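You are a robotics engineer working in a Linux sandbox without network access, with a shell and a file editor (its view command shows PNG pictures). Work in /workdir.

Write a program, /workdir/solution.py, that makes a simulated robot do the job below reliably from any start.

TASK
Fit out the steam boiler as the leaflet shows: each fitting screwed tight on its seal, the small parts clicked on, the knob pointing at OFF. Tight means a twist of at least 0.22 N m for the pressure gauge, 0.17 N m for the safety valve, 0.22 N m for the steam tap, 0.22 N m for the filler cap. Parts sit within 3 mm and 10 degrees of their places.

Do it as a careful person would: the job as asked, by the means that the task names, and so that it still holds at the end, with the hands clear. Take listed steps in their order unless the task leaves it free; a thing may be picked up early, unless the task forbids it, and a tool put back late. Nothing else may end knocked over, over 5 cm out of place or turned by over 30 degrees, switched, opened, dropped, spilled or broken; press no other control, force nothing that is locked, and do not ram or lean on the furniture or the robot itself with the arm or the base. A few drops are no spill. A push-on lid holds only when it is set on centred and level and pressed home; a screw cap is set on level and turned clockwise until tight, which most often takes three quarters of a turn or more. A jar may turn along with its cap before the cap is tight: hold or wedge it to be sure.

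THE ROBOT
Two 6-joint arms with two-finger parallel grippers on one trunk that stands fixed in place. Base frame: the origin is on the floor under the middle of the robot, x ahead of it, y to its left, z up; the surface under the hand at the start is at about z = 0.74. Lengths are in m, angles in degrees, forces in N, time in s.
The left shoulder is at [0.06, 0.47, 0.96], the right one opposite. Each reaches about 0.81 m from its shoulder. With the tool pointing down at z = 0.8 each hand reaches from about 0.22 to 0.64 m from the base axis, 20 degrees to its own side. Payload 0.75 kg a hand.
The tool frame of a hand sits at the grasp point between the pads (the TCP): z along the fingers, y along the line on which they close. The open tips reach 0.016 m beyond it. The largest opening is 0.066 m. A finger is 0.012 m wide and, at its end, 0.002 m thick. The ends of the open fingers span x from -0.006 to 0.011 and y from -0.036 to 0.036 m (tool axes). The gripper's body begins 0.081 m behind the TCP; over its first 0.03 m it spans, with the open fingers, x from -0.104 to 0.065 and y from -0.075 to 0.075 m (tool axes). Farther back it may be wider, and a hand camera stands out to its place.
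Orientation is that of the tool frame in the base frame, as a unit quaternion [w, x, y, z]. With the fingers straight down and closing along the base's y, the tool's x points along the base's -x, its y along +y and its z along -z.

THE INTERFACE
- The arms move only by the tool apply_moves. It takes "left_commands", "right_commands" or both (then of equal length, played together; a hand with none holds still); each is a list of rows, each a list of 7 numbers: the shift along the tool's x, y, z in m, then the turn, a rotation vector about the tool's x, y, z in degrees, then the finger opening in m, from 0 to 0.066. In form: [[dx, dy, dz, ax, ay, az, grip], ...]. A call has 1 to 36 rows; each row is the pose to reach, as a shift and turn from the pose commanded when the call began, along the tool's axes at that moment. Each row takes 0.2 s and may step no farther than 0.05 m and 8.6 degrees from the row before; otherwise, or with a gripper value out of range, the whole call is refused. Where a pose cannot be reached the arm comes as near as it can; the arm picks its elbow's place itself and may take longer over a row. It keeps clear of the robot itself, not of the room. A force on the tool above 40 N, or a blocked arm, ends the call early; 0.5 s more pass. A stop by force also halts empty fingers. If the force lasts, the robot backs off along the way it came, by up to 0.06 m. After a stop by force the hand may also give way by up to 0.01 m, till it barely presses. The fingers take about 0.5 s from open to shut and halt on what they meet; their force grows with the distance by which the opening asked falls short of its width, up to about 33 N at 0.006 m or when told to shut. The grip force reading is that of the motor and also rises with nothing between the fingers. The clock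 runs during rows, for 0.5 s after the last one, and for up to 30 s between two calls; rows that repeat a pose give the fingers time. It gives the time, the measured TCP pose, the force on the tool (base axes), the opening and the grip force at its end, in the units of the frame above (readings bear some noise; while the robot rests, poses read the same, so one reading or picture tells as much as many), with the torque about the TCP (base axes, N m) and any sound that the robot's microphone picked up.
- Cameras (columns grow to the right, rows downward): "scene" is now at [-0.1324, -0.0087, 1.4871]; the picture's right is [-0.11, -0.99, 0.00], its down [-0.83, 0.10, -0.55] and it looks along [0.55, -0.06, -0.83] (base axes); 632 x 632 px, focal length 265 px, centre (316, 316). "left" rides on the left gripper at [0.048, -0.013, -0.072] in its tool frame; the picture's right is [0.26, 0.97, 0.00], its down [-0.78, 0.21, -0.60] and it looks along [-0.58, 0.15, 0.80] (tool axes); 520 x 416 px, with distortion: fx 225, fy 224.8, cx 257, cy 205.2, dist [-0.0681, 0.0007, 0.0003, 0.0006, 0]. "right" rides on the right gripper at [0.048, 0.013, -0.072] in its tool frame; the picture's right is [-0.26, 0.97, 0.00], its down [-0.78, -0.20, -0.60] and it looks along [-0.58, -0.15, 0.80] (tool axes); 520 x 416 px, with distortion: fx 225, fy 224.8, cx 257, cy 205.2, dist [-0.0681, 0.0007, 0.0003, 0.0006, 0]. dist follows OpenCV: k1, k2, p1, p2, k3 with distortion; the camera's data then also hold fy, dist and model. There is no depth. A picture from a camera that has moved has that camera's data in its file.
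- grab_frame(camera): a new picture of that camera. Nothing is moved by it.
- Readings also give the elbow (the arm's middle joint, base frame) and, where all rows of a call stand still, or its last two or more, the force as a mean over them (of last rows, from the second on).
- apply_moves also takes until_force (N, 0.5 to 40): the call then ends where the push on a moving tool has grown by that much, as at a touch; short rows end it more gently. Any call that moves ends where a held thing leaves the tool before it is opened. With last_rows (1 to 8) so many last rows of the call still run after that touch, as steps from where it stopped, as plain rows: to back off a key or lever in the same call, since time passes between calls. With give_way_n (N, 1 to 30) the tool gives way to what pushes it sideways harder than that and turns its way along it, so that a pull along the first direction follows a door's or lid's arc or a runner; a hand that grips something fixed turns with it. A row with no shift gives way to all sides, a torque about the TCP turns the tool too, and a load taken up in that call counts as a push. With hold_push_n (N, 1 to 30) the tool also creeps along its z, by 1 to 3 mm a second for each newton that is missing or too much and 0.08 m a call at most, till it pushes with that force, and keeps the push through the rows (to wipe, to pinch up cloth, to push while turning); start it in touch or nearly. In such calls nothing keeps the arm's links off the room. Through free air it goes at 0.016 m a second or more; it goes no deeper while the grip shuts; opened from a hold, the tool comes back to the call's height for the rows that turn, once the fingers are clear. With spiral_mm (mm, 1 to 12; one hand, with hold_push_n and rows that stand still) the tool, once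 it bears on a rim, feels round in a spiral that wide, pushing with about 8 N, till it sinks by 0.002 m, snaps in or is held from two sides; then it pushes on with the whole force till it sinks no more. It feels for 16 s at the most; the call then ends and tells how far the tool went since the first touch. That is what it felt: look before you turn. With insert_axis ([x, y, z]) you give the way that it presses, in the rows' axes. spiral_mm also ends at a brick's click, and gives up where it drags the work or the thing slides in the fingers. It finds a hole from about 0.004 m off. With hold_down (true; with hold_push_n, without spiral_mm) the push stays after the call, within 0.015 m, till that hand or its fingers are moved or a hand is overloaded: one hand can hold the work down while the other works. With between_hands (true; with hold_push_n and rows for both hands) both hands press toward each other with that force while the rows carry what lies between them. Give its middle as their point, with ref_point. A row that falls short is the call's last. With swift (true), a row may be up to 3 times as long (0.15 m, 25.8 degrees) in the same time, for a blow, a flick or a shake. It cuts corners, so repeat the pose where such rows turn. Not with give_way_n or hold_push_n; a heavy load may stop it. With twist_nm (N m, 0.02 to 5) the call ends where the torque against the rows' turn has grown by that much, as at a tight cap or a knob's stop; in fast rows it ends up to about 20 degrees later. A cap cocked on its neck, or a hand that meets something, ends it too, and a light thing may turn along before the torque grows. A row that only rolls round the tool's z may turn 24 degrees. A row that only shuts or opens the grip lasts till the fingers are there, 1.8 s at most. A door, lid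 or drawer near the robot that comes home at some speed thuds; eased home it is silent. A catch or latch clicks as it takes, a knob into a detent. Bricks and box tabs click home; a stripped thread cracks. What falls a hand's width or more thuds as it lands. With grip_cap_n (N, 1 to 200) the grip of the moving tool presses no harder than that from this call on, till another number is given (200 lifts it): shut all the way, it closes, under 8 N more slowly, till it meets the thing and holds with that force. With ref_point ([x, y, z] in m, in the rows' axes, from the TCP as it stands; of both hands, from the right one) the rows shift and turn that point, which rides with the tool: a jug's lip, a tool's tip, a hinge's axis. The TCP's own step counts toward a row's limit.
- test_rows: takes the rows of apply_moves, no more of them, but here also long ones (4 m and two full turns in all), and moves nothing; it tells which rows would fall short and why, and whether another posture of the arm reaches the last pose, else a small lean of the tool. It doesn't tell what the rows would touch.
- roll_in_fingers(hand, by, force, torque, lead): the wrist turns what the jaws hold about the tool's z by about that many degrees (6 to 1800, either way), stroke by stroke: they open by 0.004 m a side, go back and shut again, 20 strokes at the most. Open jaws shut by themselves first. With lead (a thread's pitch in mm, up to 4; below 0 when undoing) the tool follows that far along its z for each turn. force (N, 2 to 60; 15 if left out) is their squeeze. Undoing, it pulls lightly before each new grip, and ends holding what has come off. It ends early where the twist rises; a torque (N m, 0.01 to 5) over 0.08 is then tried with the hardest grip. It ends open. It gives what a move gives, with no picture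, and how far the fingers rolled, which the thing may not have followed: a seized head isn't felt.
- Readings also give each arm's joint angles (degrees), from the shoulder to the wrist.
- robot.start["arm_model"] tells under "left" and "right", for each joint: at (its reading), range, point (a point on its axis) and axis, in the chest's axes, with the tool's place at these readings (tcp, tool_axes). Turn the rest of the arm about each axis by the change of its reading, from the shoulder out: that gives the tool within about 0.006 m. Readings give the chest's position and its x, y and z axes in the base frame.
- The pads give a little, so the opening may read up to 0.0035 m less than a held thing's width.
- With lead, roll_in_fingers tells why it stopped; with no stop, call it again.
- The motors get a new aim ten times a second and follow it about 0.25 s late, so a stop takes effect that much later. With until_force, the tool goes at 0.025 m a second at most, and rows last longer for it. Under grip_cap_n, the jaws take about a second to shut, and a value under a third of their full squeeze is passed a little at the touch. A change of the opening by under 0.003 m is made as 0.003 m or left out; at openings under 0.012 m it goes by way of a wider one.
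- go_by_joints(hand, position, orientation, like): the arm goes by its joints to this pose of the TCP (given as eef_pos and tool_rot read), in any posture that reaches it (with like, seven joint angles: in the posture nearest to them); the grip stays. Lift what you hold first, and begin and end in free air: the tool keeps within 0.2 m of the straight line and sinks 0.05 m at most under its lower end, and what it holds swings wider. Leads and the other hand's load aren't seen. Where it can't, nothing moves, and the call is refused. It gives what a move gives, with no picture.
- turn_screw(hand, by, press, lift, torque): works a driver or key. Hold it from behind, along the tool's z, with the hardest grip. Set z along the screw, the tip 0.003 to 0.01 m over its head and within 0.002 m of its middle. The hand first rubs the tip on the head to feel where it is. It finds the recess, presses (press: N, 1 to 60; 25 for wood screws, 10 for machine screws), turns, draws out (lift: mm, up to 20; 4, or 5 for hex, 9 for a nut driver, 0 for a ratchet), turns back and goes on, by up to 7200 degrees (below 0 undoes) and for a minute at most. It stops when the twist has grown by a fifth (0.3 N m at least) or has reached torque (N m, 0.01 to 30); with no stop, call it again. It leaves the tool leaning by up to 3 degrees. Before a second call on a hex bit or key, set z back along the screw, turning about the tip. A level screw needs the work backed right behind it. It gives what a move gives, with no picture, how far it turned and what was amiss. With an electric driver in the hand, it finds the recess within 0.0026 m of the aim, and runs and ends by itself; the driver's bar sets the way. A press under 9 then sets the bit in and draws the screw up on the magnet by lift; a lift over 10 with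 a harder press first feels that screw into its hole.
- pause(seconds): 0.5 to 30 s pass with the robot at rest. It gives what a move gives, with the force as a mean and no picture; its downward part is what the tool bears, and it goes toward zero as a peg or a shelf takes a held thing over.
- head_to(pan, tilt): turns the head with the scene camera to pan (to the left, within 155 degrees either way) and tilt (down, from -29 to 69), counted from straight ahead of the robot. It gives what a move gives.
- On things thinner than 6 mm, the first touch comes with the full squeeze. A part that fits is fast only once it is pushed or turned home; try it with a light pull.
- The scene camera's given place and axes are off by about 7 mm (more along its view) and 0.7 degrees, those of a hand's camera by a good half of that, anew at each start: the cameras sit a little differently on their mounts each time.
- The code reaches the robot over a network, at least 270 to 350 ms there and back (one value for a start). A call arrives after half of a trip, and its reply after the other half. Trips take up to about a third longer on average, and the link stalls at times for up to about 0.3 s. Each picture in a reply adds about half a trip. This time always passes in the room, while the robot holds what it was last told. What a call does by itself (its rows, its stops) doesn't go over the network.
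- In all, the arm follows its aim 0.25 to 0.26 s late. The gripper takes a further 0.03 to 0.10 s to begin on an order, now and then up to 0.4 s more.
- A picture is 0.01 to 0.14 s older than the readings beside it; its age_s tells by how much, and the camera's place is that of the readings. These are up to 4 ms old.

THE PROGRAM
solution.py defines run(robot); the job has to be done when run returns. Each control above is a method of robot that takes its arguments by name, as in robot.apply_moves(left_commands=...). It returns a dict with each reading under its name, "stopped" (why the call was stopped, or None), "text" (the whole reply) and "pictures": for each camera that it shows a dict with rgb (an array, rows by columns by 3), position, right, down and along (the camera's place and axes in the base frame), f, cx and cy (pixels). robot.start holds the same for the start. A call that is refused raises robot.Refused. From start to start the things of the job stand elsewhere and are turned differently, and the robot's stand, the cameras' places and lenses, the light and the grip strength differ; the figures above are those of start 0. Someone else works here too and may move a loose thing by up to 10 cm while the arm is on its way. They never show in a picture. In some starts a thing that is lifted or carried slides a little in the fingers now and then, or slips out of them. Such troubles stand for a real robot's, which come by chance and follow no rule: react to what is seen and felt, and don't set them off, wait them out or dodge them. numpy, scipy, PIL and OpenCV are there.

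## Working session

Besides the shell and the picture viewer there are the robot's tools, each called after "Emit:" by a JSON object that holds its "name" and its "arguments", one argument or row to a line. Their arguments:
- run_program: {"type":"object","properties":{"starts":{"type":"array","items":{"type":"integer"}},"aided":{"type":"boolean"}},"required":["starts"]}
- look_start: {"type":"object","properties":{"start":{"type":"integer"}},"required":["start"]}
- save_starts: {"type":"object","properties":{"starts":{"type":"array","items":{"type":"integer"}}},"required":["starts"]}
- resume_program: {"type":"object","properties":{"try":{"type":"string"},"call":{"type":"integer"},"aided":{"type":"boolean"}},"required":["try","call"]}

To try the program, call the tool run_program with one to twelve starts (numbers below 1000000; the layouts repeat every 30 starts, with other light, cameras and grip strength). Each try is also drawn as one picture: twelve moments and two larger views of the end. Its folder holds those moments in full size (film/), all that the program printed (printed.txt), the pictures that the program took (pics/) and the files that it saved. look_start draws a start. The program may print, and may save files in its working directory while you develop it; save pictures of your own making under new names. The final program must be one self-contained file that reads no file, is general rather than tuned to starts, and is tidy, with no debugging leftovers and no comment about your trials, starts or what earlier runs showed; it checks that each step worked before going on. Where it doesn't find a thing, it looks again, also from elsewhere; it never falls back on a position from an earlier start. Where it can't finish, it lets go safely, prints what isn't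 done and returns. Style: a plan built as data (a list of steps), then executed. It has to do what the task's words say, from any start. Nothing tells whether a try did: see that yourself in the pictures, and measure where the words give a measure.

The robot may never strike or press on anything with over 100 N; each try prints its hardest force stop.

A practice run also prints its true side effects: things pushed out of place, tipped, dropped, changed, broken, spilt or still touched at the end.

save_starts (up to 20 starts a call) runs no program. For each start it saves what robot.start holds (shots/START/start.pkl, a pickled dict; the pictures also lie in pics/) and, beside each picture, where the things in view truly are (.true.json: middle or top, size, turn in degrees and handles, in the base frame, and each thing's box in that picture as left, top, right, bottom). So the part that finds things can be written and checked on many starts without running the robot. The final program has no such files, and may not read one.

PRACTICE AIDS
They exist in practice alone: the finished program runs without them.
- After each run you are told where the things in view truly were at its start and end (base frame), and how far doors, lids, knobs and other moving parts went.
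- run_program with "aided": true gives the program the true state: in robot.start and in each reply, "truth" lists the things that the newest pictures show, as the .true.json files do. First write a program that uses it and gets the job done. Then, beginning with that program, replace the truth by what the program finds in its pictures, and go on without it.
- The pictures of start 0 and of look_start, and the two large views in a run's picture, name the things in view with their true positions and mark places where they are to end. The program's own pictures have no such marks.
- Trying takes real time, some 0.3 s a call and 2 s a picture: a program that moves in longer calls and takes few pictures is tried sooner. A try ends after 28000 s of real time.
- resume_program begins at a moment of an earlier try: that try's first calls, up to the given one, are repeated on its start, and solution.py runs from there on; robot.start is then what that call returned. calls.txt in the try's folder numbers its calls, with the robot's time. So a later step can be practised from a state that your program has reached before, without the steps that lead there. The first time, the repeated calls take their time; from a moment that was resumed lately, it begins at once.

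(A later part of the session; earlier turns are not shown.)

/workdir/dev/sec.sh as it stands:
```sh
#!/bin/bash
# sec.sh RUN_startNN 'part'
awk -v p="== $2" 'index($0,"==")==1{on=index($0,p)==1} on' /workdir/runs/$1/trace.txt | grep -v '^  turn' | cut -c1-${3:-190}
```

```bash
cd /workdir; cat src/j_hands.py src/l_plan.py src/m_run.py
```

```text
# ---------------------------------------------------------------------------- taking and setting down


def unspun(T, like):
    """T turned about its own axis to be as near as it can to another pose."""
    return T @ rot('z', heading(T[:3, :3].T @ like[:3, 0]))


def on_boiler(site, height):
    """The pose, in the boiler's frame, of an upright thing on a site with its lower end that high (mm)."""
    return shift(*np.array([*SITES[site], height]) * MM)


class Handler(Planner):
    """Takes things, carries them and sets them down, looking before and after."""

    def set_grip(self, arm, width, force=200):
        arm.grip = width
        arm.command([arm.aim], wait=1, grip_cap_n=force)

    def shut(self, arm, thing, hold, force):
        self.set_grip(arm, 0, force)
        if abs(arm.width + 0.0015 - hold.width) > 0.0045 or arm.width < 0.002:
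            raise Trouble(f'the fingers missed the {thing.name}')

    def slide(self, arm, T, pace=0.3):
        arm.insist(arm.slide(T, pace=pace))

    def rise(self, arm, height=HOVER, pace=0.3):
        self.slide(arm, arm.tool_at(lifted(arm, arm.q, height)), pace)

    def hover(self, arm, T, opening):
        """Brings an empty hand to just above a tool pose."""
        arm.grip = arm.spread = opening
        self.go(arm, arm.joints_for(above(T, HOVER)))

    def merit(self, thing, T, view, outlines, shape=None):
        """How well a fit is borne out by edges and colours."""
        backdrop, T = Backdrop(view, self.bodies(view, [thing])), inverse(self.camera(view)) @ T
        return agreement(outlines) + 0.3 * backdrop.overlap(shape or thing.shape, T[None])[0]

    def refit(self, thing, T, views, doubt):
        """Fits a thing that is close to T, whichever way its spout or its mark points."""
        T, outlines = self.refine(thing, T, views, doubt, reaches=(8, 6, 4, 3, 2, 2))
        if thing.period == 360:
            return self.refine(thing, self.best_spin(thing, T, views, thing.shape), views, doubt, reaches=(4, 2))
        return T, outlines

    def confirm(self, thing, views):
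        """Refits a resting thing to close views of it."""
        doubt = self.rest_doubt(thing, thing.T, 0.003, 4) * [1, 1, 1, 1.5, 1.5, 1, 1]
        T, outlines = self.refit(thing, thing.T, views, doubt)
        merit = self.merit(thing, T, views[-1], outlines)
        if merit < 0.5:
            wider = self.try_at(thing, thing.T, [Backdrop(view, self.bodies(view, [thing])) for view in views])
            merit, T = wider if wider[0] > merit + 0.05 else (merit, T)
        if merit < FAINT:
            raise Trouble(f'the {thing.name} is not where it was')
        thing.T = T

    def take(self, thing, grasp):
        arm, hold, planned, views, self.last_taken = grasp.arm, grasp.hold, thing.T, [], thing
        self.hover(arm, planned @ grasp.tool, hold.opening(0.007))
        for height in (0.016, 0.008):
            views.append(self.look(arm))
            self.confirm(thing, views)
            target = (unspun(thing.T, planned) if hold.any_spin else thing.T) @ grasp.tool
            if norm(gap(target, planned @ grasp.tool)[3:]) > 35:
                raise Trouble(f'the {thing.name} lies otherwise than it seemed')
            self.slide(arm, above(target, height), 0.1)
        arm.home_in(target, grasp.point, (0.6 if hold.loose else 0.8) * MM)
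        if hold.loose:
            self.set_grip(arm, hold.width + 0.004)
            self.set_grip(arm, hold.width)
        else:
            self.shut(arm, thing, hold, thing.squeeze)
        in_hand = inverse(arm.tool) @ (thing.T if thing.period else unspun(thing.T, planned))
        off_centre = apply(in_hand @ grasp.tool, grasp.point)[1]
        arm.held, arm.grasp, arm.in_hand = thing, grasp, shift(y=-off_centre) @ in_hand
        if thing.is_ring:
            arm.ease_up(7 * MM, grasp.point)
        self.rise(arm, pace=0.12)
        view = self.look(arm)
        try:
            self.check_hand(arm, view)
        except Trouble:
            self.confirm(thing, [view])
            arm.held = None
            raise Trouble(f'the {thing.name} has stayed where it was') from None

    def check_hand(self, arm, view):
        """Measures how the held thing sits between the fingers, searching farther where it may have slid or swung."""
        thing, grasp, guess, back = arm.held, arm.grasp, arm.in_hand, inverse(arm.mount)
        pivot, others = apply(grasp.tool, grasp.point), self.bodies(view, [thing])
        doubt = np.diag([2 * MM, 0.5 * MM, 2 * MM, 6 if grasp.hold.aside else 1.5, 5, 1.5, 4]) ** 2
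        shapes, backdrop = [thing.shape], Backdrop(view, others)
        if arm.cradling:
            most = 2 * thing.radius - arm.width
            shapes = [thing.shape.squashed(guess[1, :3], max(0, most - less * MM)) for less in (0, 1.2, 2.4, 3.6)]

        def place(x):
            return back @ vary(guess, pivot, x)

        def judged(shape, start, spread):
            x, _, outlines = fit([(view, shape, place, others)], spread, start, (9, 7, 5, 3, 2, 2))
            return self.merit(thing, arm.tool @ vary(guess, pivot, x), view, outlines, shape), tuple(x)

        merit, x = max(judged(shape, None, doubt) for shape in shapes)
        if merit < (SURE if thing.is_ring else LIKELY):
            start = search(lambda x: backdrop.overlap(thing.shape, place(x)), 4 * doubt)[0]
            wider = max(judged(shape, start, 4 * doubt) for shape in shapes)
            merit, x = wider if wider[0] > merit + 0.08 else (merit, x)
        if merit < (0.5 if arm.cradling else 0.15):
            raise Trouble(f'the {thing.name} is not seen in the hand')
        T = vary(guess, pivot, np.array(x))
        arm.in_hand = view.in_hand = T if thing.period else unspun(T, inverse(grasp.tool))

    def let_go(self, arm):
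        thing = arm.held
        thing.T, arm.held = arm.tool @ arm.in_hand, None
        self.set_grip(arm, arm.grasp.hold.opening(0.004), thing.squeeze)
        self.rise(arm)

    def landing(self, arm, place):
        """The tool pose that sets the held thing at a place, as nearly so as leaves the hand room and reach."""
        thing, planned, bulks = arm.held, place @ arm.grasp.tool, self.bulks()
        slip, pivot = gap(place @ inverse(arm.in_hand), planned), apply(planned, arm.grasp.point)
        for share in (0,) if arm.grasp.hold.roll else (1, 0.6, 0.3, 0):
            T = nudge(planned, slip * share * [0, 0, 0, 1, 1, 1], pivot)
            T = pose(apply(place, thing.middle) - apply(T @ arm.in_hand, thing.middle)) @ T
            tips = apply(T, hand_balls(arm.width)[:6, :3] * np.array([[[1, 1, 1]], [[1, -1, 1]]]))[..., 2].min()
            T = above(T, TABLE - min(thing.lowest(T @ arm.in_hand) + 0.5 * MM, tips))
            if clearance(T, hand_balls(arm.width + 0.008), bulks)[0] > MM and slack(arm.joints_for(T)) > 2:
                break
        return T

    def set_down(self, arm, place, looking=True):
        """Sets the held thing on the table."""
        thing, drop = arm.held, place @ arm.grasp.hold.drops[arm.grasp.index[3]]
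        self.go(arm, arm.joints_for(above(self.landing(arm, drop), HOVER)))
        if looking:
            self.check_hand(arm, self.look(arm))
        target = self.landing(arm, drop)
        try:
            self.slide(arm, above(target, 0.01), 0.15)
            arm.sink(target, apply(arm.in_hand, thing.middle))
        except Trouble:
            if arm.held.lowest(arm.tool @ arm.in_hand) > TABLE + 0.025:
                raise
            arm.relax()
        self.let_go(arm)
        thing.T = pose((thing.centre - apply(drop, thing.middle)) * [1, 1, 0]) @ place
        if looking:
            self.confirm(thing, [self.look(arm)])

    def bring(self, thing, goals):
        """Gets a thing into a hand that suits one of the goals, which are poses with the costs of the grasps there;
        returns that arm and that pose."""
        self.dislodge(thing)
        for _ in range(5):
            cost, grasp, place, final = self.plan_transfer(thing, goals, self.bulks([thing]))
            if np.isinf(cost):
                raise Trouble(f'no hand can bring the {thing.name} to its place')
            thing.trying = [grasp.index]
            self.take(thing, grasp)
            if final:
                return grasp.arm, place
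            self.set_down(grasp.arm, place)
        raise Trouble(f'the {thing.name} does not come to lie well')

    def move_aside(self, thing):
        self.dislodge(thing)
        self.set_down(*self.bring(thing, self.stops(thing, self.bulks(), True, thing.tilts[:1])))

    def takeable(self, thing):
        return thing.T is not None and not thing.fitted \
            and self.taking_costs(thing, thing.T, self.bulks([thing])).min() < TAKEABLE

    def shove(self, thing, shove):
        arm, planned, end = shove.pusher.arm, thing.centre, shove.pusher.end
        q, start = arm.joints_for(shove.tool), apply(shove.tool, end)
        lift = UP * max(HOVER, thing.surface(thing.T)[:, 2].max() + 0.02 - start[2])
        arm.grip = 0
        self.go(arm, q + stiff_step(arm.side, q, end, lift))
        arm.relax()
        view = self.look(arm)
        if arm.held is not None:
            self.check_hand(arm, view)
            end = pusher(arm, arm.held, arm.in_hand).end
        with suppress(Trouble):  # the pusher may hide the thing
            self.confirm(thing, [view])
        start += (thing.centre - planned) * [1, 1, 0]
        arm.creep(start + lift - 0.01 * UP, end)
        arm.sink(pose(start - apply(arm.tool, end)) @ arm.tool, end)
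        for length, height in ((SHOVE, 0), (SHOVE - 0.008, 0), (SHOVE - 0.008, 1)):
            arm.creep(start + shove.way * length + lift * height, end)
        thing.T = pose(shove.way * (SHOVE - 0.01)) @ thing.T
        self.find(thing, views=[self.look(arm)])

    def pry(self, ring):
        """Lifts one side of a ring over the top of its peg with one fingertip, and tips it off."""
        arm, tip, tools, frame = self.plan_pry(ring, self.bulks([ring]))
        self.hover(arm, frame @ tools[0], PRYING)
        views, board = [], self.things['seal board']
        for height in (0.02, 0.012):
            views.append(self.look(arm))
            self.confirm(ring, views)
            frame[:3, 3] = *ring.T[:2, 3], np.clip(ring.T[2, 3] - TABLE - PEG_SEAT, -MM, MM) + TABLE + PEG_SEAT
            self.slide(arm, above(frame @ tools[0], height), 0.1)
        for tool in tools[:2]:
            arm.home_in(frame @ tool, tip, 1.2 * MM)
        arm.ease_up(6 * MM, tip)
        for tool in tools[2:]:
            self.slide(arm, frame @ tool, 0.04)
        self.rise(arm, pace=0.1)
        before = board.centre
        self.find(ring)
        self.dragged += board.centre - before

    def dislodge(self, thing):
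        """Shoves a thing that no hand can take till one can: with the fingertips, or else with a long part as a rake.
        Parts that are in the way of that are moved aside. A ring is pried off its peg."""
        shoves, moved = 0, [thing]
        for _ in range(4):
            if on_peg(thing, thing.T) and not self.takeable(thing):
                self.pry(thing)
        while not self.takeable(thing):
            bulks, shoves = self.bulks([thing]), shoves + 1
            escapes = self.escapes(thing, bulks)
            shove = self.plan_shove([pusher(arm, arm.held, arm.in_hand) for arm in self.arms.values()], thing, escapes, bulks)
            if shove.pusher and shoves < 16:
                self.shove(thing, shove)
            elif self.taking_costs(thing, thing.T, bulks).min() < np.inf:
                break
            elif shoves >= 16 or not self.get_help(thing, escapes, moved):
                raise Trouble(f'no hand can get at the {thing.name}')
        if shoves:
            self.clear_hands()

    def get_help(self, thing, escapes, moved):
        """Takes a rake with which the thing can be shoved, or else moves one more of its neighbours aside."""
        self.clear_hands()
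        for rake in (self.things[name] for name in RAKES):
            if self.takeable(rake):
                goals = [(rake.T, self.rake_costs(rake, thing, escapes, self.bulks([thing, rake])))]
                if self.plan_transfer(rake, goals, self.bulks([rake]))[0] < np.inf:
                    return self.bring(rake, goals)
        for other in sorted(self.placed(moved), key=lambda other: norm(other.centre - thing.centre)):
            if norm(other.centre - thing.centre) < 0.2 and other.holds and not on_peg(other, other.T) and self.takeable(other):
                moved.append(other)
                self.move_aside(other)
                return True
        return False

    def clear_hands(self):
        """Gets the hands empty and up in free air; returns the places where what they held may be."""
        places = []
        for arm in self.arms.values():
            thing, low = arm.held, arm.tool[2, 3] < 0.98
            if low or thing is not None:
                arm.relax()
            if thing is not None:
                places.append(apply(arm.tool @ arm.in_hand, thing.middle))
                arm.held = thing if arm.width > 0.002 else None
            if arm.held is None and arm.grip < arm.spread:
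                self.set_grip(arm, arm.spread)
            if low and not arm.slide(arm.tool_at(lifted(arm, arm.q, HOVER)), pace=0.12):
                arm.relax()
                arm.held = None
                self.set_grip(arm, arm.spread)
                self.rise(arm, pace=0.12)
            if arm.held is not None:
                cost, place = min(((costs[arm.grasp.index], T) for T, costs in self.stops(thing, self.bulks(), True)),
                                  key=lambda stop: stop[0])
                self.set_down(arm, place if np.isfinite(cost) else thing.T, looking=False)
                places.append(thing.centre)
            if arm.tool[2, 3] < 0.96:
                self.travel(arm, lifted(arm, arm.q, 0.08), None)
        return places

    def boiler_seen(self, view, site):
        """The boiler's pose as this one view shows it, which holds for small moves of that arm."""
        guess, back, centre = self.boiler, inverse(self.camera(view)), np.r_[SITES[site], 0] * MM
        doubt, others = np.diag([1.5 * MM] * 3 + [0.5] * 3 + [0.01]) ** 2, self.boiler_target(view)[3]

        def place(x):
            return back @ vary(guess, centre, x)

        x = fit([(view, BOILER_MARKS, place, others + [(BOILER_CASE, back @ guess)])], doubt, reaches=(7, 5, 3, 2))[0]
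        return vary(guess, centre, fit([(view, BOILER, place, others)], doubt, x, (2, 2))[0])

    def sight(self, arm, site, rest):
        """Looks at the held thing and the boiler; returns the tool pose that puts the thing at a pose on a site."""
        view = self.look(arm)
        self.check_hand(arm, view)
        target = self.boiler_seen(view, site) @ rest @ inverse(arm.in_hand)
        if clearance(target, hand_balls(arm.width), self.bulks())[0] < -3 * MM or slack(arm.joints_for(target)) < -6:
            raise Trouble(f'the {arm.held.name} sits badly in the hand')
        return target

    def line_up(self, arm, site, rest, entry):
        """Brings the held thing over a site, its lower end just above the entry; returns the tool pose at which
        it would rest there in a pose given in the boiler's frame."""
        clear = entry - arm.held.lowest(rest)
        self.go(arm, arm.joints_for(above(self.boiler @ rest @ inverse(arm.in_hand), clear + 0.03)))
        for tries in range(4):
            for height, across in ((14, 3), (4, 1.5), (3, 0.45)):
                target = self.sight(arm, site, rest)
                arm.home_in(above(target, clear + height * MM), arm.in_hand[:3, 3], across * MM)
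            if norm(arm.error(target, arm.in_hand[:3, 3])[:2]) < (0.7 + 0.3 * tries) * MM:
                return target
            self.rise(arm, 0.022)
        raise Trouble(f'the {arm.held.name} does not come into line')

    def inspect(self, arm, thing, site):
        """Looks for a thing at each height at which it may be on its site; returns its pose from that site."""
        view = self.look(arm)
        seen = self.boiler_seen(view, site) @ inverse(self.boiler)
        doubt, best = np.array([0.8 * MM, 0.8 * MM, 2.5 * MM, 4, 4, 0.1, 8]), (0.0, None)
        for start in sorted(thing.haunts, key=lambda T: abs(T[2, 3] - thing.T[2, 3])):
            if best[0] < SURE or thing.is_ring:
                T, outlines = self.refit(thing, seen @ unspun(start, thing.T), [view], doubt)
                best = max(best, (self.merit(thing, T, view, outlines), T), key=lambda found: found[0])
        merit, T = best
        if merit < FAINT:
            raise Trouble(f'the {thing.name} is not seen on its site')
        thing.T = inverse(seen) @ T
        return inverse(self.boiler @ on_boiler(site, 0)) @ thing.T


# ---------------------------------------------------------------------------- the job

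# Heights are in mm over the boiler's top, for a part's lower end: where it enters its site, where it comes to
# rest by its own weight, and where it sits when it is home. The twist, in N m, makes a fitting tight; the spins
# are the steps of AZIMUTHS by which a part may be turned on its site.
Step = namedtuple('Step', 'action part site entry rest seat twist spins', defaults=[0, range(len(AZIMUTHS))])
FITTING = [
    Step(Fitter.lay_seal, 'black seal', 'WATER', 30.8, 30.0, 4.6),
    Step(Fitter.lay_seal, 'green seal', 'STEAM', 22.8, 22.0, 4.6),
    Step(Fitter.lay_seal, 'red seal', 'SAFETY', 22.8, 21.5, 4.6),
    Step(Fitter.lay_seal, 'blue seal', 'GAUGE', 22.8, 21.5, 4.6),
    Step(Fitter.drop_in, 'strainer', 'WATER', 30.8, 8.8, 8.8),
    Step(Fitter.screw_on, 'filler cap', 'WATER', 30.8, 14.6, 8.6, twist=0.22),
    Step(Fitter.screw_on, 'safety valve', 'SAFETY', 22.8, 13.1, 8.6, twist=0.17),
    Step(Fitter.screw_on, 'steam tap', 'STEAM', 22.8, 13.1, 8.6, twist=0.22, spins=[*range(2, 7), *range(14, 19)]),
    Step(Fitter.screw_on, 'pressure gauge', 'GAUGE', 22.8, 13.1, 8.6, twist=0.22),
    Step(Fitter.click_on, 'red handwheel', 'STEAM', 66.1, 56.5, 55.0),
    Step(Fitter.click_on, 'green lens', 'green post', 8.6, 2.5, 0.0),
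    Step(Fitter.click_on, 'red lens', 'red post', 8.6, 2.5, 0.0),
    Step(Fitter.click_on, 'blue stopper', 'OUTLET', 20.0, 5.0, 2.9),
    Step(Fitter.click_and_point, 'heat knob', 'knob pin', 11.8, 2.5, 0.0, spins=[0]),
]
PLAN = [step._replace(action=Fitter.lay_ready) for step in FITTING[6:] + FITTING[4:6]] + FITTING


def attempt(action):
    for _ in range(3):
        try:
            action()
            return True
        except Trouble as trouble:
            print(f'{action.__name__}: {trouble}')
    return False


def run(robot):
    fitter = Fitter(robot)
    if attempt(fitter.survey):
        for step in PLAN:
            if not fitter.carry_out(step) and step in FITTING:
                break
        attempt(fitter.withdraw)
    missing = [step.part for step in FITTING if not fitter.things[step.part].fitted]
    print('Not fitted: ' + ', '.join(missing) if missing else 'The boiler is fitted out.')
```

```bash
cd /workdir; cat src/k_mates.py src/f_things.py
```

```text
# ---------------------------------------------------------------------------- fitting things on the boiler

THREAD_TURN = 1080
MOST_TWIST = 0.3
TRIES = 7


class Fitter(Handler):
    """The ways in which a part goes on: each takes up the work wherever it stands."""

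    def is_on(self, thing, step):
        T = inverse(self.boiler @ on_boiler(step.site, 0)) @ thing.T
        highest = max((step.entry + step.rest) / 2, step.rest + 4) * MM
        return not thing.jammed and norm(T[:2, 3]) < 3 * MM and T[2, 3] < highest and tilt_of(T) < 24

    def check_seated(self, thing, step, T, within):
        if abs(T[2, 3] - step.seat * MM) > within or not self.is_on(thing, step):
            raise Trouble(f'the {thing.name} is not down on its seat')

    def fetch(self, thing, step):
        """Gets a part into a hand; returns that arm and the pose, in the boiler's frame, that it is to rest in."""
        thing.jammed, thing.turned = False, 0
        goal = self.boiler @ on_boiler(step.site, step.rest)
        arm, rest = self.bring(thing, self.by_spin(thing, goal, step.spins, self.bulks([thing])))
        return arm, inverse(self.boiler) @ rest

    def lay_ready(self, thing, step):
        """Moves a part into the open if no hand could take it once the parts before it are on the boiler."""
        before = {self.things[other.part]: self.boiler @ on_boiler(other.site, other.seat)
                  for other in FITTING[:[other.part for other in FITTING].index(step.part)]}
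        bulks = self.bulks([thing, *before]) + [bulk.moved(T) for other, T in before.items() for bulk in other.bulks]
        if self.taking_costs(thing, thing.T, bulks).min() > TAKEABLE - 0.4:
            self.move_aside(thing)

    def insert(self, thing, step):
        """Brings a part and slides it on till it rests, feeling round where it does not go on at once; returns
        the arm and the tool pose at which the part would be home."""
        (arm, rest), depth = self.fetch(thing, step), (step.entry - step.rest) * MM
        for _ in range(3):
            target, end = self.line_up(arm, step.site, rest, step.entry * MM), arm.in_hand[:3, 3]
            left = arm.sink(target, end, patience=2)
            if left > depth / 2:
                target = arm.rub(target, end)
                left = arm.sink(target, end, patience=2)
            if left < depth / 2:
                return arm, pose(UP * (step.seat - step.rest) * MM - arm.error(target, end)[:3] * [1, 1, 0]) @ target
            arm.relax()
            self.rise(arm, 0.025)
        raise Trouble(f'the {thing.name} does not go on')

    def press(self, thing, step, width, across=0 * UP, aside=0 * UP, **forces):
        """Presses a part home with the fingertips that far apart (mm); returns the arm and the height left."""
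        hold, seat = Hold(thing.height / MM, width, 0, leans=(0, 60)), self.boiler @ on_boiler(step.site, step.seat)
        bulks = [bulk for bulk in self.bulks([thing]) if norm(bulk.T[:2, 3] - seat[:2, 3]) > 0.002]
        grasp = self.best_grasp(hold, seat, bulks, across)
        arm, clear = grasp.arm, (step.rest - step.seat + 4) * MM
        self.hover(arm, above(seat @ grasp.tool, clear - 0.015), hold.width)
        for height, within in ((0.01, 3 * MM), (0, 0.8 * MM)):
            target = self.boiler_seen(self.look(arm), step.site) @ inverse(self.boiler) @ pose(aside) @ seat @ grasp.tool
            arm.home_in(above(target, clear + height), grasp.point, within)
        left = arm.push(target, grasp.point, **forces)
        self.rise(arm)
        self.set_grip(arm, WIDE)
        thing.T = unspun(above(seat, max(left, 0)), thing.T)
        return arm, left

    def slip_over(self, thing, step):
        """Slips a ring over the tip of its stud, and lets go only when it is seen to be in line."""
        arm, rest = self.fetch(thing, step)
        target = self.line_up(arm, step.site, rest, step.entry * MM)
        for _ in range(4):
            arm.sink(above(target, -MM), arm.in_hand[:3, 3], patience=2)
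            view = self.look(arm)
            self.check_hand(arm, view)
            error = gap(self.boiler_seen(view, step.site) @ rest, arm.tool @ arm.in_hand)
            if norm(error[:2]) < 1.1 * MM and norm(error[3:5]) < 21:
                self.let_go(arm)
                return self.inspect(arm, thing, step.site)
            target = pose(error[:3]) @ arm.tool
            arm.home_in(above(target, -error[2]), arm.in_hand[:3, 3], 0.3 * MM)
        raise Trouble(f'the {thing.name} does not come into line')

    def lay_seal(self, thing, step):
        """Lays a seal on its stud and presses it down, on its high and its low side if it is tilted or binds."""
        radius, hinge = thing.radius / MM, 0 * UP
        if not self.is_on(thing, step):
            self.slip_over(thing, step)
        for _ in range(5):
            if not self.is_on(thing, step):
                raise Trouble(f'the {thing.name} is not on its stud')
            slope = thing.T[:3, 2] * [1, 1, 0]
            hinge = unit(np.cross(UP, slope)) if norm(slope) > 0.17 else hinge
            arm, left = self.press(thing, step, 2 * radius - 8.2, hinge, slope * thing.height, hardest=21, enough=12)
            T, hinge = self.inspect(arm, thing, step.site), arm.tool[:3, 1]
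            if left < 2 * MM:
                return self.check_seated(thing, step, T, 3.5 * MM)
        thing.jammed = True
        raise Trouble(f'the {thing.name} does not go down')

    def drop_in(self, thing, step):
        arm, _ = self.insert(thing, step)
        self.let_go(arm)
        self.check_seated(thing, step, self.inspect(arm, thing, step.site), 3 * MM)

    def click_on(self, thing, step):
        """Pushes a part on while it is held, and if that brings no click, harder from above."""
        arm = self.arms['left']
        clicks, seat = arm.clicks, self.boiler @ on_boiler(step.site, step.seat)
        try:
            if not thing.clicked and not self.is_on(thing, step):
                arm, target = self.insert(thing, step)
                if arm.clicks == clicks:
                    arm.push(target, arm.in_hand[:3, 3], hardest=18)
                self.let_go(arm)
            for _ in range(3):
                if thing.clicked or arm.clicks > clicks:
                    thing.T = unspun(seat, thing.T)
                    return
                arm, left = self.press(thing, step, 0, hardest=33)
                if left < -3 * MM:
                    raise Trouble(f'the {thing.name} is not on its site')
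        finally:
            thing.clicked |= arm.clicks > clicks
        thing.jammed = not thing.clicked
        raise Trouble(f'the {thing.name} does not click')

    def best_stroke(self, thing, hold, longest=300):
        """The grasp from which the longest easy turn can be made, and that turn."""
        costs = self.grasp_costs([hold], thing.T, self.bulks([thing]))
        worst, options = np.where(hold.fits, costs, np.inf), []
        for steps in range(1, longest // 15 + 1):
            worst = np.maximum(worst, np.roll(costs, steps, -1))
            options.append((worst.min() + 8 / steps, steps, worst.argmin()))
        cost, steps, index = min(options)
        if np.isinf(cost):
            raise Trouble(f'there is no room to turn the {thing.name}')
        return self.grasp_at([hold], np.unravel_index(index, costs.shape)), 15 * steps

    def look_over(self, thing, site):
        """Takes a camera over a part that can be turned; returns the part's pose from its site."""
        grasp, stroke = self.best_stroke(thing, thing.holds[0], 60)
        self.hover(grasp.arm, thing.T @ rot('z', -stroke / 2) @ grasp.tool, WIDE)
        return self.inspect(grasp.arm, thing, site)

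    def surround(self, grasp, T, site):
        """Brings open fingers down round a part at pose T; returns how its arm's camera would correct T."""
        arm = grasp.arm
        self.hover(arm, T @ grasp.tool, grasp.hold.opening(0.005))
        for height, across in ((0.012, 3 * MM), (0, 1.2 * MM)):
            seen = self.boiler_seen(self.look(arm), site) @ inverse(self.boiler)
            arm.home_in(above(seen @ T @ grasp.tool, height), grasp.point, across)
        return seen

    def swing(self, grasp, T, start, end, lead=0.0, **options):
        """Turns the hand clockwise round the axis of pose T; returns the angle that it got to."""
        arm, angles = grasp.arm, np.linspace(start, end, int(abs(end - start) / 2) + 2)
        path = arm.joints_for(T @ shift(z=-lead * (angles - start) / 360) @ rot('z', -angles) @ grasp.tool)
        return end if arm.follow(path[1:], **options) else angles[np.abs(path - arm.q).sum(1).argmin()]

    def wrench(self, thing, grasp, T, stroke, pace, lead=0.0):
        """Grips a part, turns it and lets it go; returns the angle turned and the twist at the end, which is infinite
        if it has stopped the hand. The grip is such that it slips before a thread can come to harm."""
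        arm = grasp.arm
        self.shut(arm, thing, grasp.hold, (1.1 + 0.1 * thing.misses) / grasp.hold.width)
        angle = self.swing(grasp, T, 0, stroke, lead, pace=pace, twist_nm=MOST_TWIST)
        twist = np.inf if 'torque' in arm.stop else arm.twist(T) * arm.in_step
        if not arm.in_step:
            arm.relax()
        self.set_grip(arm, grasp.hold.opening(0.004))
        return angle, twist

    def run_down(self, thing, step):
        """Turns a part stroke by stroke till its thread is used up."""
        def place():
            height = step.seat + (step.rest - step.seat) * max(0, 1 - thing.turned / THREAD_TURN)
            return unspun(self.boiler @ on_boiler(step.site, height), thing.T)

        thing.T, lead = place(), (step.rest - step.seat) * MM * 360 / THREAD_TURN
        grasp, stroke = self.best_stroke(thing, thing.holds[0])
        arm, seen = grasp.arm, self.surround(grasp, thing.T, step.site)
        for _ in range(THREAD_TURN // stroke + 5):
            angle, twist = self.wrench(thing, grasp, seen @ thing.T, stroke, 0.6, lead)
            thing.turned += angle
            thing.T = place()
            if thing.turned > THREAD_TURN * (0.95 if np.isinf(twist) else 0.999):
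                break
            if arm.in_step:
                self.swing(grasp, seen @ thing.T, angle, 0, pace=0.9)
            if not arm.in_step or norm(arm.error(seen @ thing.T @ grasp.tool, grasp.point)[:3]) > 4 * MM:
                self.rise(arm)
                seen = self.surround(grasp, thing.T, step.site)
        self.rise(arm)

    def pull_tight(self, thing, step):
        """Whether a slow stroke, with the fingers on the part's flats if it has any, meets the twist asked for,
        over what the same stroke reads in the air."""
        T = thing.T = unspun(self.boiler @ on_boiler(step.site, step.seat), thing.T)
        grasp, stroke = self.best_stroke(thing, thing.spanner or thing.holds[0], 60)
        self.hover(grasp.arm, T @ grasp.tool, WIDE)
        self.swing(grasp, above(T, HOVER), 0, stroke, pace=0.25)
        idle = grasp.arm.twist(T)
        _, twist = self.wrench(thing, grasp, self.surround(grasp, T, step.site) @ T, stroke, 0.25)
        self.rise(grasp.arm, 0.06)
        return twist - max(idle, 0.1) > step.twist

    def screw_on(self, thing, step):
        if not self.is_on(thing, step):
            self.let_go(self.insert(thing, step)[0])
        for _ in range(3):
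            if thing.turned < 0.95 * THREAD_TURN:
                self.run_down(thing, step)
            proud = ramp(self.look_over(thing, step.site)[2, 3] / MM, step.seat, step.rest)
            if proud < 0.65 and self.pull_tight(thing, step):
                return
            thing.turned = THREAD_TURN * min(1 - proud, 0.7)
        thing.jammed = proud > 0.65
        raise Trouble(f'the {thing.name} does not come tight')

    def click_and_point(self, thing, step):
        """Clicks a knob on, and turns it till its mark points along the boiler's x."""
        self.click_on(thing, step)
        for _ in range(6):
            off = heading(self.look_over(thing, step.site)[:3, 0])
            if abs(off) < 4:
                return
            thing.T = unspun(self.boiler @ on_boiler(step.site, step.seat), thing.T)
            grasp, stroke = self.best_stroke(thing, thing.holds[0], int(abs(off)) + 15)
            T = thing.T @ rot('z', -stroke * (off < 0))
            self.wrench(thing, grasp, self.surround(grasp, T, step.site) @ T, np.clip(off, -stroke, stroke), 0.2)
            self.rise(grasp.arm)
        raise Trouble(f'the {thing.name} does not point at OFF')

    def recover(self, thing):
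        """Clears the hands, and finds a part again, and any other that was being handled."""
        places, other = self.clear_hands(), self.last_taken
        if other not in (None, thing) and not other.fitted:
            with suppress(Hopeless):
                self.find(other, places)
        self.last_taken = None
        if not thing.clicked and thing.turned < 180:
            self.find(thing, places)

    def carry_out(self, step):
        """Does a step; after a trouble it clears the hands, finds the part again and goes on from there."""
        thing = self.things[step.part]
        heights = np.linspace(step.seat, step.entry, int((step.entry - step.seat) / 5) + 2)
        thing.haunts, thing.habit = [self.boiler @ on_boiler(step.site, height) for height in heights], 0.03
        if thing.is_ring:
            inner = norm(thing.shape.corners[:, :2], axis=1).min()
            for tilt in rot('y', np.array([20, 55])):  # hanging from the tip
                hang = shift(inner * (1 - tilt[0, 0]) - 0.75 * MM, 0, -0.85 * inner * tilt[0, 2]) @ tilt
                thing.haunts += list(self.boiler @ on_boiler(step.site, step.entry) @ rot('z', AZIMUTHS[::3]) @ hang)
        for thing.misses in range(TRIES):
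            try:
                if thing.misses or thing.T is None:
                    self.recover(thing)
                step.action(self, thing, step)
                thing.fitted = step.action is not Fitter.lay_ready
                return True
            except Trouble as trouble:
                print(f'{step.part}, try {thing.misses + 1}: {trouble}')
                thing.trying, thing.failed = [], thing.failed + thing.trying
                if isinstance(trouble, Hopeless):
                    break
        return False

    def withdraw(self):
        """Sets down what is held and takes both hands clear."""
        self.clear_hands()
        for side, arm in self.arms.items():
            self.travel(arm, self.rest_posture(side), None)


# ---------------------------------------------------------------------------- the things of the job
# Sizes are in mm. A part's frame lies at its lower end, z along its axis; the boiler's on its top face.

BOILER_HEIGHT = 0.100
BOILER_TINT = 1.1  # red over blue
STUDS = {'GAUGE': (100, 13.6, 4.8, 2.2), 'SAFETY': (0, 15.15, 6.45, 3.75), 'STEAM': (-100, 16.85, 8.2, 5.4)}
SITES = {'WATER': (-36, 100), 'OUTLET': (-36, -105), 'red post': (-10, 30), 'green post': (-56, 30),
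         'knob pin': (-39, -35), **{name: (56, stud[0]) for name, stud in STUDS.items()}}


def boiler_marks():
    solids = []
    for y, hexagon, radius, bore in STUDS.values():
        solids += [drum(BRASS, hexagon, 0, 4.6, at=(56, y), sides=6), drum(BRASS, radius, 4.6, 22.8, 0.65, at=(56, y)),
                   drum(HOLE, bore, 22.8, 22.85, at=(56, y), sides=14)]
    for site, colour, disc, radius in (('red post', RED, 11.9, 4.7), ('green post', GREEN, 13.4, 6.3)):
        solids += [drum(colour, disc, 0, 0.3, at=SITES[site]), drum(WHITE, radius, 0.3, 8.6, 0.65, at=SITES[site])]
    water, outlet = {'at': SITES['WATER'], 'sides': 32}, {'at': SITES['OUTLET']}
    return solids + [drum(BRASS, 25.9, 0, 4.6, **water), drum(BRASS, 19.25, 4.6, 30.8, 0.65, **water),
                     drum(BLACK, 14.15, 30.8, 30.85, **water), drum(STEEL, 2.85, 0, 11.8, 0.65, at=SITES['knob pin']),
                     drum(STEEL, 10.9, 0, 20, **outlet), drum(HOLE, 5.05, 20, 20.05, **outlet)]


BOILER_BOX = loft(GREY, ((-88, 98), (-145.6, 145.6), -86), ((-88, 98), (-145.6, 145.6), -3.4),
                  ((-84.6, 94.6), (-142.2, 142.2), 0))
BOILER_CASE = Shape(BOILER_BOX)
BOILER_MARKS = Shape(*boiler_marks())
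BOILER = Shape(BOILER_BOX, *BOILER_MARKS.solids)
BOILER_FOOT = Shape(block(BLACK, (-91, 101), (-149, 149), (-100, -74)), block(GREY, (-7, 17), (-172, 172), (-100, -94)))
BOILER_BULKS = [slab((-88, 98), (-146, 146), (-100, 0)), slab((-91, 101), (-149, 149), (-100, -74)),
                slab((-7, 17), (-172, 172), (-100, -93)),
                post(26, 0, 4.6, SITES['WATER']), post(19.3, 0, 31, SITES['WATER']), post(11, 0, 20, SITES['OUTLET']),
                post(4.7, 0, 8.6, SITES['red post']), post(6.3, 0, 8.6, SITES['green post']),
                post(2.9, 0, 12, SITES['knob pin'])]
for y_, hexagon_, radius_, _ in STUDS.values():
    BOILER_BULKS += [post(hexagon_, 0, 4.6, (56, y_)), post(radius_, 0, 23, (56, y_))]

LEAFLET = Shape(block(WHITE, (0, 3), (-210, 210), (0, 306)).moved(rot('y', 30)))
LEAFLET_BULK = slab((-4, 40), (-220, 220), (0, 315)).moved(rot('y', 30))
TABLE_TOP = slab((-212, 400), (-650, 650), (-200, 100))
OFF_TABLE = Shape(block(GREY, (-3000, -212), (-3000, 3000), (-110, -100)),
                  *(block(GREY, (-212, 3000), (650 * s, 3000 * s), (-110, -100)) for s in (1, -1)))
ROOM_BULKS = [slab((-300, 190), (-900, 900), (700, 850))] + [post(100, 740, 1020, (60, y)) for y in (-470, 470)]

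FINGER = [Shape(loft(BLACK, ((-26.4, 23.35), (7.13 * s, 32.9 * s), -55), ((-0.65, 9.17), (0, 1.93 * s), 16)))
          for s in (1, -1)]
KNUCKLE = [Shape(drum(BLACK, 13, 7.5 * s, 31 * s, sides=16, frame=shift(0.0166, 0, -0.0511) @ rot('x', -90)),
                 block(BLACK, (-25, 28), (7.5 * s, 32 * s), (-85, -55))) for s in (1, -1)]


AZIMUTHS = np.arange(0, 360, 15)
LEANS = np.arange(-142.5, 143, 7.5)
HALF_TIP = 4.9


class Hold:
    """A way to put the fingertips on a thing: how low on its axis they come (how high, from its lower end), how
    wide it is between them, how far past the axis they reach, by how much their line may be off the thing's y,
    and how far beside the axis they meet. With no depth, their lowest corners stand on the thing. A loose hold
    shuts only to that width. One that is rolled onto a ring's faces sets it down on its far edge, to fall flat."""

    def __init__(self, low, width, depth=5.5, skew=90, aside=0, roll=0, leans=(0, 135), loose=False, high=99):
        self.width, self.loose, self.aside, self.roll = width * MM, loose, aside, roll
        sine, cosine = np.sin(np.radians(LEANS)), np.cos(np.radians(LEANS))
        dip = depth * np.abs(cosine) + HALF_TIP * np.abs(sine) * (depth > 0)
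        self.points = TIP + np.c_[HALF_TIP * np.sign(LEANS) * (depth == 0), 0 * sine, 0 * sine - depth] * MM
        heights = np.where(np.abs(LEANS) > 90, np.minimum(low + dip, high - dip), low + dip)
        self.tools = shift(z=heights[:, None] * MM) @ rot('z', AZIMUTHS) @ shift(y=aside * MM) \
            @ (rot('x', -roll) @ rot('y', 180 - LEANS) @ shift(*-self.points.T))[:, None]
        self.fits = (np.abs(LEANS) == np.clip(np.abs(LEANS), *leans))[:, None] & (np.abs(wrap(AZIMUTHS, 180)) <= skew)
        self.any_spin, self.widest = skew == 90, 0.015 if roll else 2 * (abs(aside) - 1.5) * MM if aside else WIDE
        edge = shift(y=-aside * MM)
        drop = edge @ rot('x', roll / 2) @ inverse(edge) if roll else shift(z=max(0, 1 - low) * MM)
        self.drops = rot('z', AZIMUTHS) @ drop @ rot('z', -AZIMUTHS)

    def opening(self, play):
        return min(self.widest, self.width + 2 * play)


class Thing:
    """Something on the table: how it looks, the room it takes, and how a hand may take it."""

    def __init__(self, name, colour, solids, bulks, tilts=(0,), period=0, holds=(), squeeze=30, spanner=None):
        self.name, self.colour, self.shape, self.bulks, self.holds = name, colour, Shape(*solids), bulks, holds
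        self.tilts = tilts            # of its axis, in the poses in which it can rest; the usual one first
        self.habit = 0.1              # how much better a fit has to be to make an unusual tilt believed
        self.period = period          # its look repeats after this turn about its axis; 0 if it is round
        self.squeeze = squeeze        # N, with which it is carried
        self.spanner = spanner        # the hold with which it is pulled tight, if its first one would slip
        self.whole = self.shape       # what it looks like with all that it carries at the start
        self.middle = self.patch(colour)
        self.clues = {colour: None}   # colours that give it away, each with the part to look for if not the whole
        if colour == PALE:            # a dial may face away, and then its foot shows
            self.clues[BRASS] = Shape(*(solid for solid in solids if solid.material == BRASS))
        self.radius, _, self.height = self.shape.corners.max(0)
        self.is_ring = name in PEG_SEATS
        self.haunts, self.expected = [], []  # the poses in which it is looked for first: on its site, and where it was
        self.T, self.fitted, self.jammed, self.clicked = None, False, False, False
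        self.misses, self.turned = 0, 0
        self.trying, self.failed = [], []  # the grasp in use, and those with which something went wrong
        if not self.is_ring:
            for hold in holds:
                gaps = clearance(shift(z=2) @ hold.tools, hand_balls(hold.opening(0.002)),
                                 [bulk.moved(shift(z=2)) for bulk in bulks])
                hold.fits &= gaps.reshape(hold.fits.shape) > 0

    def patch(self, colour):
        """The point on its axis round which it has this colour."""
        return UP * self.shape.skin[0][self.shape.skin[2] == colour, 2].mean()

    @property
    def centre(self):
        return apply(self.T, self.middle)

    def resting(self, tilt, x, y, floor):
        """Its pose when it rests at that tilt with its middle over x, y."""
        T = max(rot('y', tilt) @ rot('z', np.arange(0, 360, 30)) @ pose(-self.middle), key=self.lowest)
        return shift(x, y, floor - self.lowest(T)) @ T

    def surface(self, T):
        """Points on its outside at pose T, as balls of no size."""
        points = np.vstack([bulk.moved(T).surface() for bulk in self.bulks])
        return np.c_[points, np.zeros(len(points))]

    def lowest(self, T):
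        return apply(T, self.shape.corners)[:, 2].min()


def seal(name, colour, inner, outer):
    """A small ring is cradled between the fingertips, a large one taken by its wall; one that leans, by its faces."""
    if inner < 8:
        holds = [Hold(low, 2 * outer - 2.1, depth, leans=(0, 55), loose=True) for low, depth in ((-4, 6), (0.2, 3))]
    else:
        holds = [Hold(1.4, 6.5, 3, aside=s * (outer - 3.5), leans=(0, 55)) for s in (1, -1)]
    holds += [Hold(0.5, 5, 1.5, aside=s * (outer - 3), roll=s * 72, leans=(0, 0)) for s in (1, -1)]
    return Thing(name, colour, washer(colour, inner, outer, 4), [post(outer, 0, 4)], holds=holds, squeeze=20)


def lens(name, colour, radius):
    return Thing(name, colour, [drum(colour, radius, 0, 17, 0.8)], [post(radius, 0, 17)], (0, 90, 180),
                 holds=[Hold(6, 2 * radius, high=15)])


SEAL_PEGS = {'black seal': ((-35, -35), 18.2), 'green seal': ((35, -35), 7.7), 'blue seal': ((35, 40), 4.0),
             'red seal': ((-35, 40), 5.7)}
PEG_SEAT = 0.022
PEG_SEATS = {name: shift(x * MM, y * MM, PEG_SEAT) for name, ((x, y), _) in SEAL_PEGS.items()}
FITTING_PEGS = [((40, 38), 18), ((-39, 39), 7.5), ((-39, -45), 4.5), ((40, -45), 6)]
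RAKES = ('safety valve', 'steam tap')  # their last hold is the one for raking
SPOUT = shift(z=0.03) @ rot('y', 90)


def laden(board, rings):
    return Shape(*board.shape.solids, *(solid.moved(PEG_SEATS[ring.name]) for ring in rings for solid in ring.shape.solids))


def make_things():
    """Everything that lies about, in the order in which it is best looked for."""
    board = block(WOOD, (-80, 80), (-80, 80), (0, 10))
    pegs = [solid for at, radius in SEAL_PEGS.values()
            for solid in (drum(WOOD, radius + 3.7, 10, 22, at=at), drum(WOOD, radius, 22, 27.6, at=at))]
    lobes = [drum(RED, 6.4, 0, 16, at=rot('z', a)[:2, 0] * 13.6, sides=14) for a in range(0, 360, 60)]
    things = [
        Thing('seal board', WOOD, [board] + pegs, [slab((-80, 80), (-80, 80), (0, 10))]
              + [bulk for at, radius in SEAL_PEGS.values()
                 for bulk in (post(radius + 3.7, 10, 22, at), post(radius, 22, 27.6, at))], period=360),
        Thing('fitting board', WOOD, [board] + [drum(VAGUE, radius, 10, 20, at=at) for at, radius in FITTING_PEGS],
              [slab((-80, 80), (-80, 80), (0, 10))] + [post(radius, 10, 20, at) for at, radius in FITTING_PEGS],
              period=360),
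        Thing('stopper stand', WOOD, [drum(WOOD, 22, 0, 20), drum(HOLE, 5, 20, 20.05)], [post(22, 0, 20)]),
        seal('black seal', BLACK, 19.8, 25.8), seal('green seal', GREEN, 9.05, 15.05),
        seal('red seal', RED, 7.25, 13.35), seal('blue seal', BLUE, 5.55, 11.75),
        Thing('filler cap', BLACK, [drum(BLACK, 24.6, 0, 46, 0.8, sides=32)], [post(25, 0, 46)], (0, 90, 180),
              holds=[Hold(30, 49.6, 7, high=34)]),
        Thing('pressure gauge', PALE,
              [drum(BRASS, 11.5, 0, 22, sides=6, phase=30), drum(BRASS, 6.5, 22, 27.5),
               drum(VAGUE, 24.75, 27.5, 45, 1.6, sides=32), drum(PALE, 22.4, 45, 45.05, sides=32)],
              [post(11.5, 0, 27.5), post(24.8, 27.5, 45)], (0, 63, 90, 180), 60, [Hold(31, 49.5, high=43)]),
        Thing('strainer', STEEL,
              [drum(STEEL, 12.5, 0, 22), drum(STEEL, 18, 22, 24, sides=32), block(STEEL, (-7, 7), (-2.5, 2.5), (24, 38))],
              [post(12.5, 0, 22), post(18, 22, 24), slab((-7, 7), (-2.5, 2.5), (24, 38))], (0, 80), 180,
              [Hold(27.5, 5, 4.5, 0), Hold(6, 25)]),
        Thing('red handwheel', RED, [drum(RED, 20, 0, 16, sides=6)] + lobes, [post(19, 0, 16)], (0, 90, 180), 60,
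              [Hold(4, 38, high=14)]),
        Thing('safety valve', BRASS,
              [drum(BRASS, 13, 0, 18, sides=6, phase=30), drum(BRASS, 10.45, 18, 30.1),
               lathe(BRASS, [(12.5, 30.1), (12.5, 53.8), (6.3, 57)]), drum(RED, 3, 57, 62, sides=14),
               drum(RED, 6.55, 62, 66), drum(HOLE, 6.8, -0.05, 0)],
              [post(12.7, 0, 54), post(6.6, 54, 66)], (89, 0), 60,
              [Hold(40, 25), Hold(31, 25), Hold(1, 27, leans=(135, 150), high=11)], spanner=Hold(5, 27)),
        Thing('steam tap', BRASS,
              [drum(BRASS, 14.75, 0, 18, sides=6, phase=30), drum(BRASS, 12.15, 18, 45.9, 0.65),
               drum(STEEL, 2.8, 45.9, 57.5, 0.7, sides=14), drum(HOLE, 8.4, -0.05, 0),
               lathe(BRASS, [(5.1, 10), (5.2, 20), (4, 25.8)], sides=14, frame=SPOUT)],
              [post(14.5, 0, 18), post(12.2, 18, 46), post(3, 46, 58), post(5.5, 0, 26).moved(SPOUT)], (95, 0), 360,
              [Hold(37.5, 24.3), Hold(1, 30, leans=(135, 150), high=11)], spanner=Hold(5, 30.5, skew=15)),
        Thing('heat knob', BLACK,
              [drum(BLACK, 16.4, 0, 20, 0.9), block(WHITE, (0.8, 15.1), (-2.15, 2.15), (20, 20.1))],
              [post(16.4, 0, 20)], (0, 90, 180), 360, [Hold(7, 32.8, high=17)]),
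        Thing('blue stopper', BLUE, [lathe(STEEL, [(3.2, 0), (4.2, 1), (4.2, 16.2)]), drum(BLUE, 10, 16.2, 36, 0.7)],
              [post(4.2, 0, 16), post(10, 16, 36)], (91, 180), holds=[Hold(23, 20, high=33)]),
        lens('green lens', GREEN, 10), lens('red lens', RED, 8.5)]
    things = {thing.name: thing for thing in things}
    things['seal board'].whole = laden(things['seal board'], [things[name] for name in PEG_SEATS])
    return things
```

```bash
cd /workdir/dev; ./sec.sh 089_start64 'ready pressure gauge' | cut -c1-260 | head -90; cat hlp.py | head -120
```

```text
== ready pressure gauge t202 c72
 take safety valve c75 right hold 0 lean 10 [0.307, -0.347, 0.753] y113.0 t89
  held c90 w23.8 g33 [0.79] [-0.2  0.  -0.  21.  -0.1  0.3] [0.304, -0.348, 0.792] y61.0 t89
  set c103 [336.  36. 752.] t91 [0.343, 0.031, 0.753] y-144.0 t90
 take safety valve c103 left hold 2 lean 46 [0.343, 0.031, 0.753] y-144.0 t90
  held c124 w26.3 g33 [0.62] [ 0.7  0.   0.2 -1.3  1.6  1.1] [0.343, 0.034, 0.784] y-147.0 t90
  shove pressure gauge c124 t299 [617.  40. 764.] tilt 6 [0.621, 0.038, 0.762] y136.0 t0 7.1 left rake way 60 h35
  sink c145 n11 [-1.4 -1.2 -4.3 -0.1  2. ] w23.8 F12 [0.621, 0.038, 0.762] y136.0 t0 
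!! 155 stopped in row 2 (left hand): the force on the tool passed its limit at 40 N (the readings
pressure gauge, try 1: the left arm was stopped: stopped in row 2 (left hand): the force on the tool passed its limit at 40 N (the readings are from after the stop); the commanded pose is no
  set c167 [424. 288. 753.] t89 [0.422, 0.283, 0.752] y-177.0 t90
 take safety valve c184 left hold 2 lean 54 [0.422, 0.283, 0.752] y-177.0 t90
  held c195 w27.3 g33 [0.56] [ 0.5 -0.1  0.3  0.7  0.7 -3.2] [0.422, 0.283, 0.789] y-176.0 t90
  shove pressure gauge c195 t434 [633.  66. 768.] tilt 8 [0.636, 0.068, 0.762] y146.0 t0 5.3 left rake way 45 h47
  sink c214 n12 [ 0.4 -0.3 -0.   0.3  0.2] w27.3 F8 [0.636, 0.068, 0.762] y146.0 t0 
   creep c223 [-2. -4.  2.] [-2, -2, 3, 6, 2, 1, 2, 2, 2] F7
!! 228 stopped in row 2 (left hand): the force on the tool passed its limit at 40 N (the readings
pressure gauge, try 2: the left arm was stopped: stopped in row 2 (left hand): the force on the tool passed its limit at 40 N (the readings are from after the stop); the commanded pose is no
  set c240 [425. 288. 753.] t89 [0.429, 0.279, 0.753] y-178.0 t90
 take safety valve c255 left hold 2 lean 52 [0.429, 0.279, 0.753] y-178.0 t90
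  held c269 w27.4 g33 [0.58] [ 1.1 -0.1 -1.3 -0.3  2.9 -1.1] [0.428, 0.28, 0.79] y-178.0 t91
  shove pressure gauge c269 t562 [634.  71. 768.] tilt 8 [0.64, 0.069, 0.762] y146.0 t0 5.4 left rake way 45 h48
  sink c282 n7 [-0.2  0.9  0.   0.5  0.4] w27.4 F16 [0.64, 0.069, 0.762] y146.0 t0 
   creep c289 [-0.  1. -2.] [2, -1, -2, 1, 5, 0, -2] F9
!! 291 stopped in row 2 (left hand): the force on the tool passed its limit at 40 N (the readings
pressure gauge, try 3: the left arm was stopped: stopped in row 2 (left hand): the force on the tool passed its limit at 40 N (the readings are from after the stop); the commanded pose is no
  set c303 [423. 288. 753.] t89 [0.427, 0.279, 0.752] y-179.0 t90
 take safety valve c317 left hold 2 lean 45 [0.427, 0.279, 0.752] y-179.0 t90
  held c330 w27.4 g33 [0.69] [-0.  -0.  -0.1 -0.9  0.7 -1.1] [0.426, 0.279, 0.789] y-179.0 t90
  shove pressure gauge c330 t683 [656.  79. 760.] tilt 62 [0.658, 0.078, 0.76] y130.0 t63 4.9 left rake way 60 h12
  sink c351 n16 [-0.1  0.3 -0.4  0.8  1. ] w27.4 F3 [0.658, 0.078, 0.76] y130.0 t63 
   creep c357 [-1. -2. -0.] [0, 1, -6, -5, 0, 0] F13
  shove pressure gauge c376 t750 [650. 108. 758.] tilt 59 [0.654, 0.107, 0.76] y115.0 t64 3.7 left rake way 30 h13
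  sink c399 n17 [ 0.7  0.  -0.   0.6  0.9] w27.4 F11 [0.654, 0.107, 0.76] y115.0 t64 
   creep c405 [-2. -1. -2.] [-1, -2, -1, 1, -1, -2] F34
!! 406 stopped in row 2 (left hand): the force on the tool passed its limit at 40 N (the readings
pressure gauge, try 4: the left arm was stopped: stopped in row 2 (left hand): the force on the tool passed its limit at 40 N (the readings are from after the stop); the commanded pose is no
FAILED ready pressure gauge
!! 410 stopped in row 3 (left hand): the force on the tool passed its limit at 40 N (the readings
!! 411 stopped (left hand): the force on the tool passed its limit at 40 N (the readings are from
withdraw: the left arm was stopped: stopped (left hand): the force on the tool passed its limit at 40 N (the readings are from after the stop); the commanded pose is now the measured one
!! 412 ['left hand out of reach, approached as far as the arm can: row 5 (row 5: joint 2 at its e
!! 413 stopped in row 2 (left hand): the force on the tool passed its limit at 40 N (the readings
  set c426 [425. 288. 753.] t89 [0.429, 0.281, 0.753] y-178.0 t90
def fresh(robot,ck=None):
    W=Fitter(robot)
    if ck: load(W,ck)
    else: W.survey();save(W,'survey');print('missing',[n for n,t in W.things.items() if t.T is None])
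    return W
def held(W): return W.arms['left' if W.arms['left'].held else 'right']
def simple(W,names=None,stop=False,limit=3800,plan=None):
    out=[];broken=set()
    for step in plan or PLAN:
        ready=step.action is Fitter.lay_ready;tag=('ready ' if ready else '')+step.part
        if (names is None or step.part in names) and not W.things[step.part].fitted and W.robot.time<limit and step.site not in broken:
            c=ncalls();print('==',tag,'t%.0f c%d'%(W.robot.time,c));CUR[0]=step.part
            try:
                ok=W.carry_out(step)
                if ok and ncalls()>c: save(W,tag.replace(' ','_'))
                if not ok: print('FAILED',tag);attempt(W.withdraw)
            except Exception: print(traceback.format_exc());ok=False;out.append('EXC')
            if not ok: broken.add(step.site)
            if not ok or W.things[step.part].misses or ready and ncalls()>c: out.append('%s %s'%(tag,'FAILED' if not ok else '+%d'%W.things[step.part].misses))
            if stop and not ok: break
    attempt(W.withdraw);s='END t%.0f cpu %.0f c%d %s'%(W.robot.time,time.process_time(),ncalls(),'; '.join(out));say(s);print(s)
NAMES=[s.part for s in FITTING]
@hook(Handler,'pry')
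def _(old,W,th):
    print(' pry %s c%d'%(th.name,ncalls()),tr(W,th.name),tr(W,'seal board'))
    try: old(W,th)
    finally: print('  pried c%d'%ncalls(),None if th.T is None else ((th.centre*1e3).round(),round(tilt_of(th.T))),tr(W,th.name),tr(W,'seal board'))
@hook(Arm,'creep')
def _(old,arm,g,p):
    far=norm((g-apply(arm.tool,p))[:2]);c=ncalls();Z=[];st=arm.step_to
    def f(*a): st(*a);Z.append(round((apply(arm.tool,p)-g)[2]*1e3))
    arm.step_to=f
    try: old(arm,g,p)
    finally: del arm.step_to
    if far>.02: print('   creep c%d'%ncalls(),((apply(arm.tool,p)-g)*1e3).round(),Z,'F%.0f'%norm(arm.force))
```

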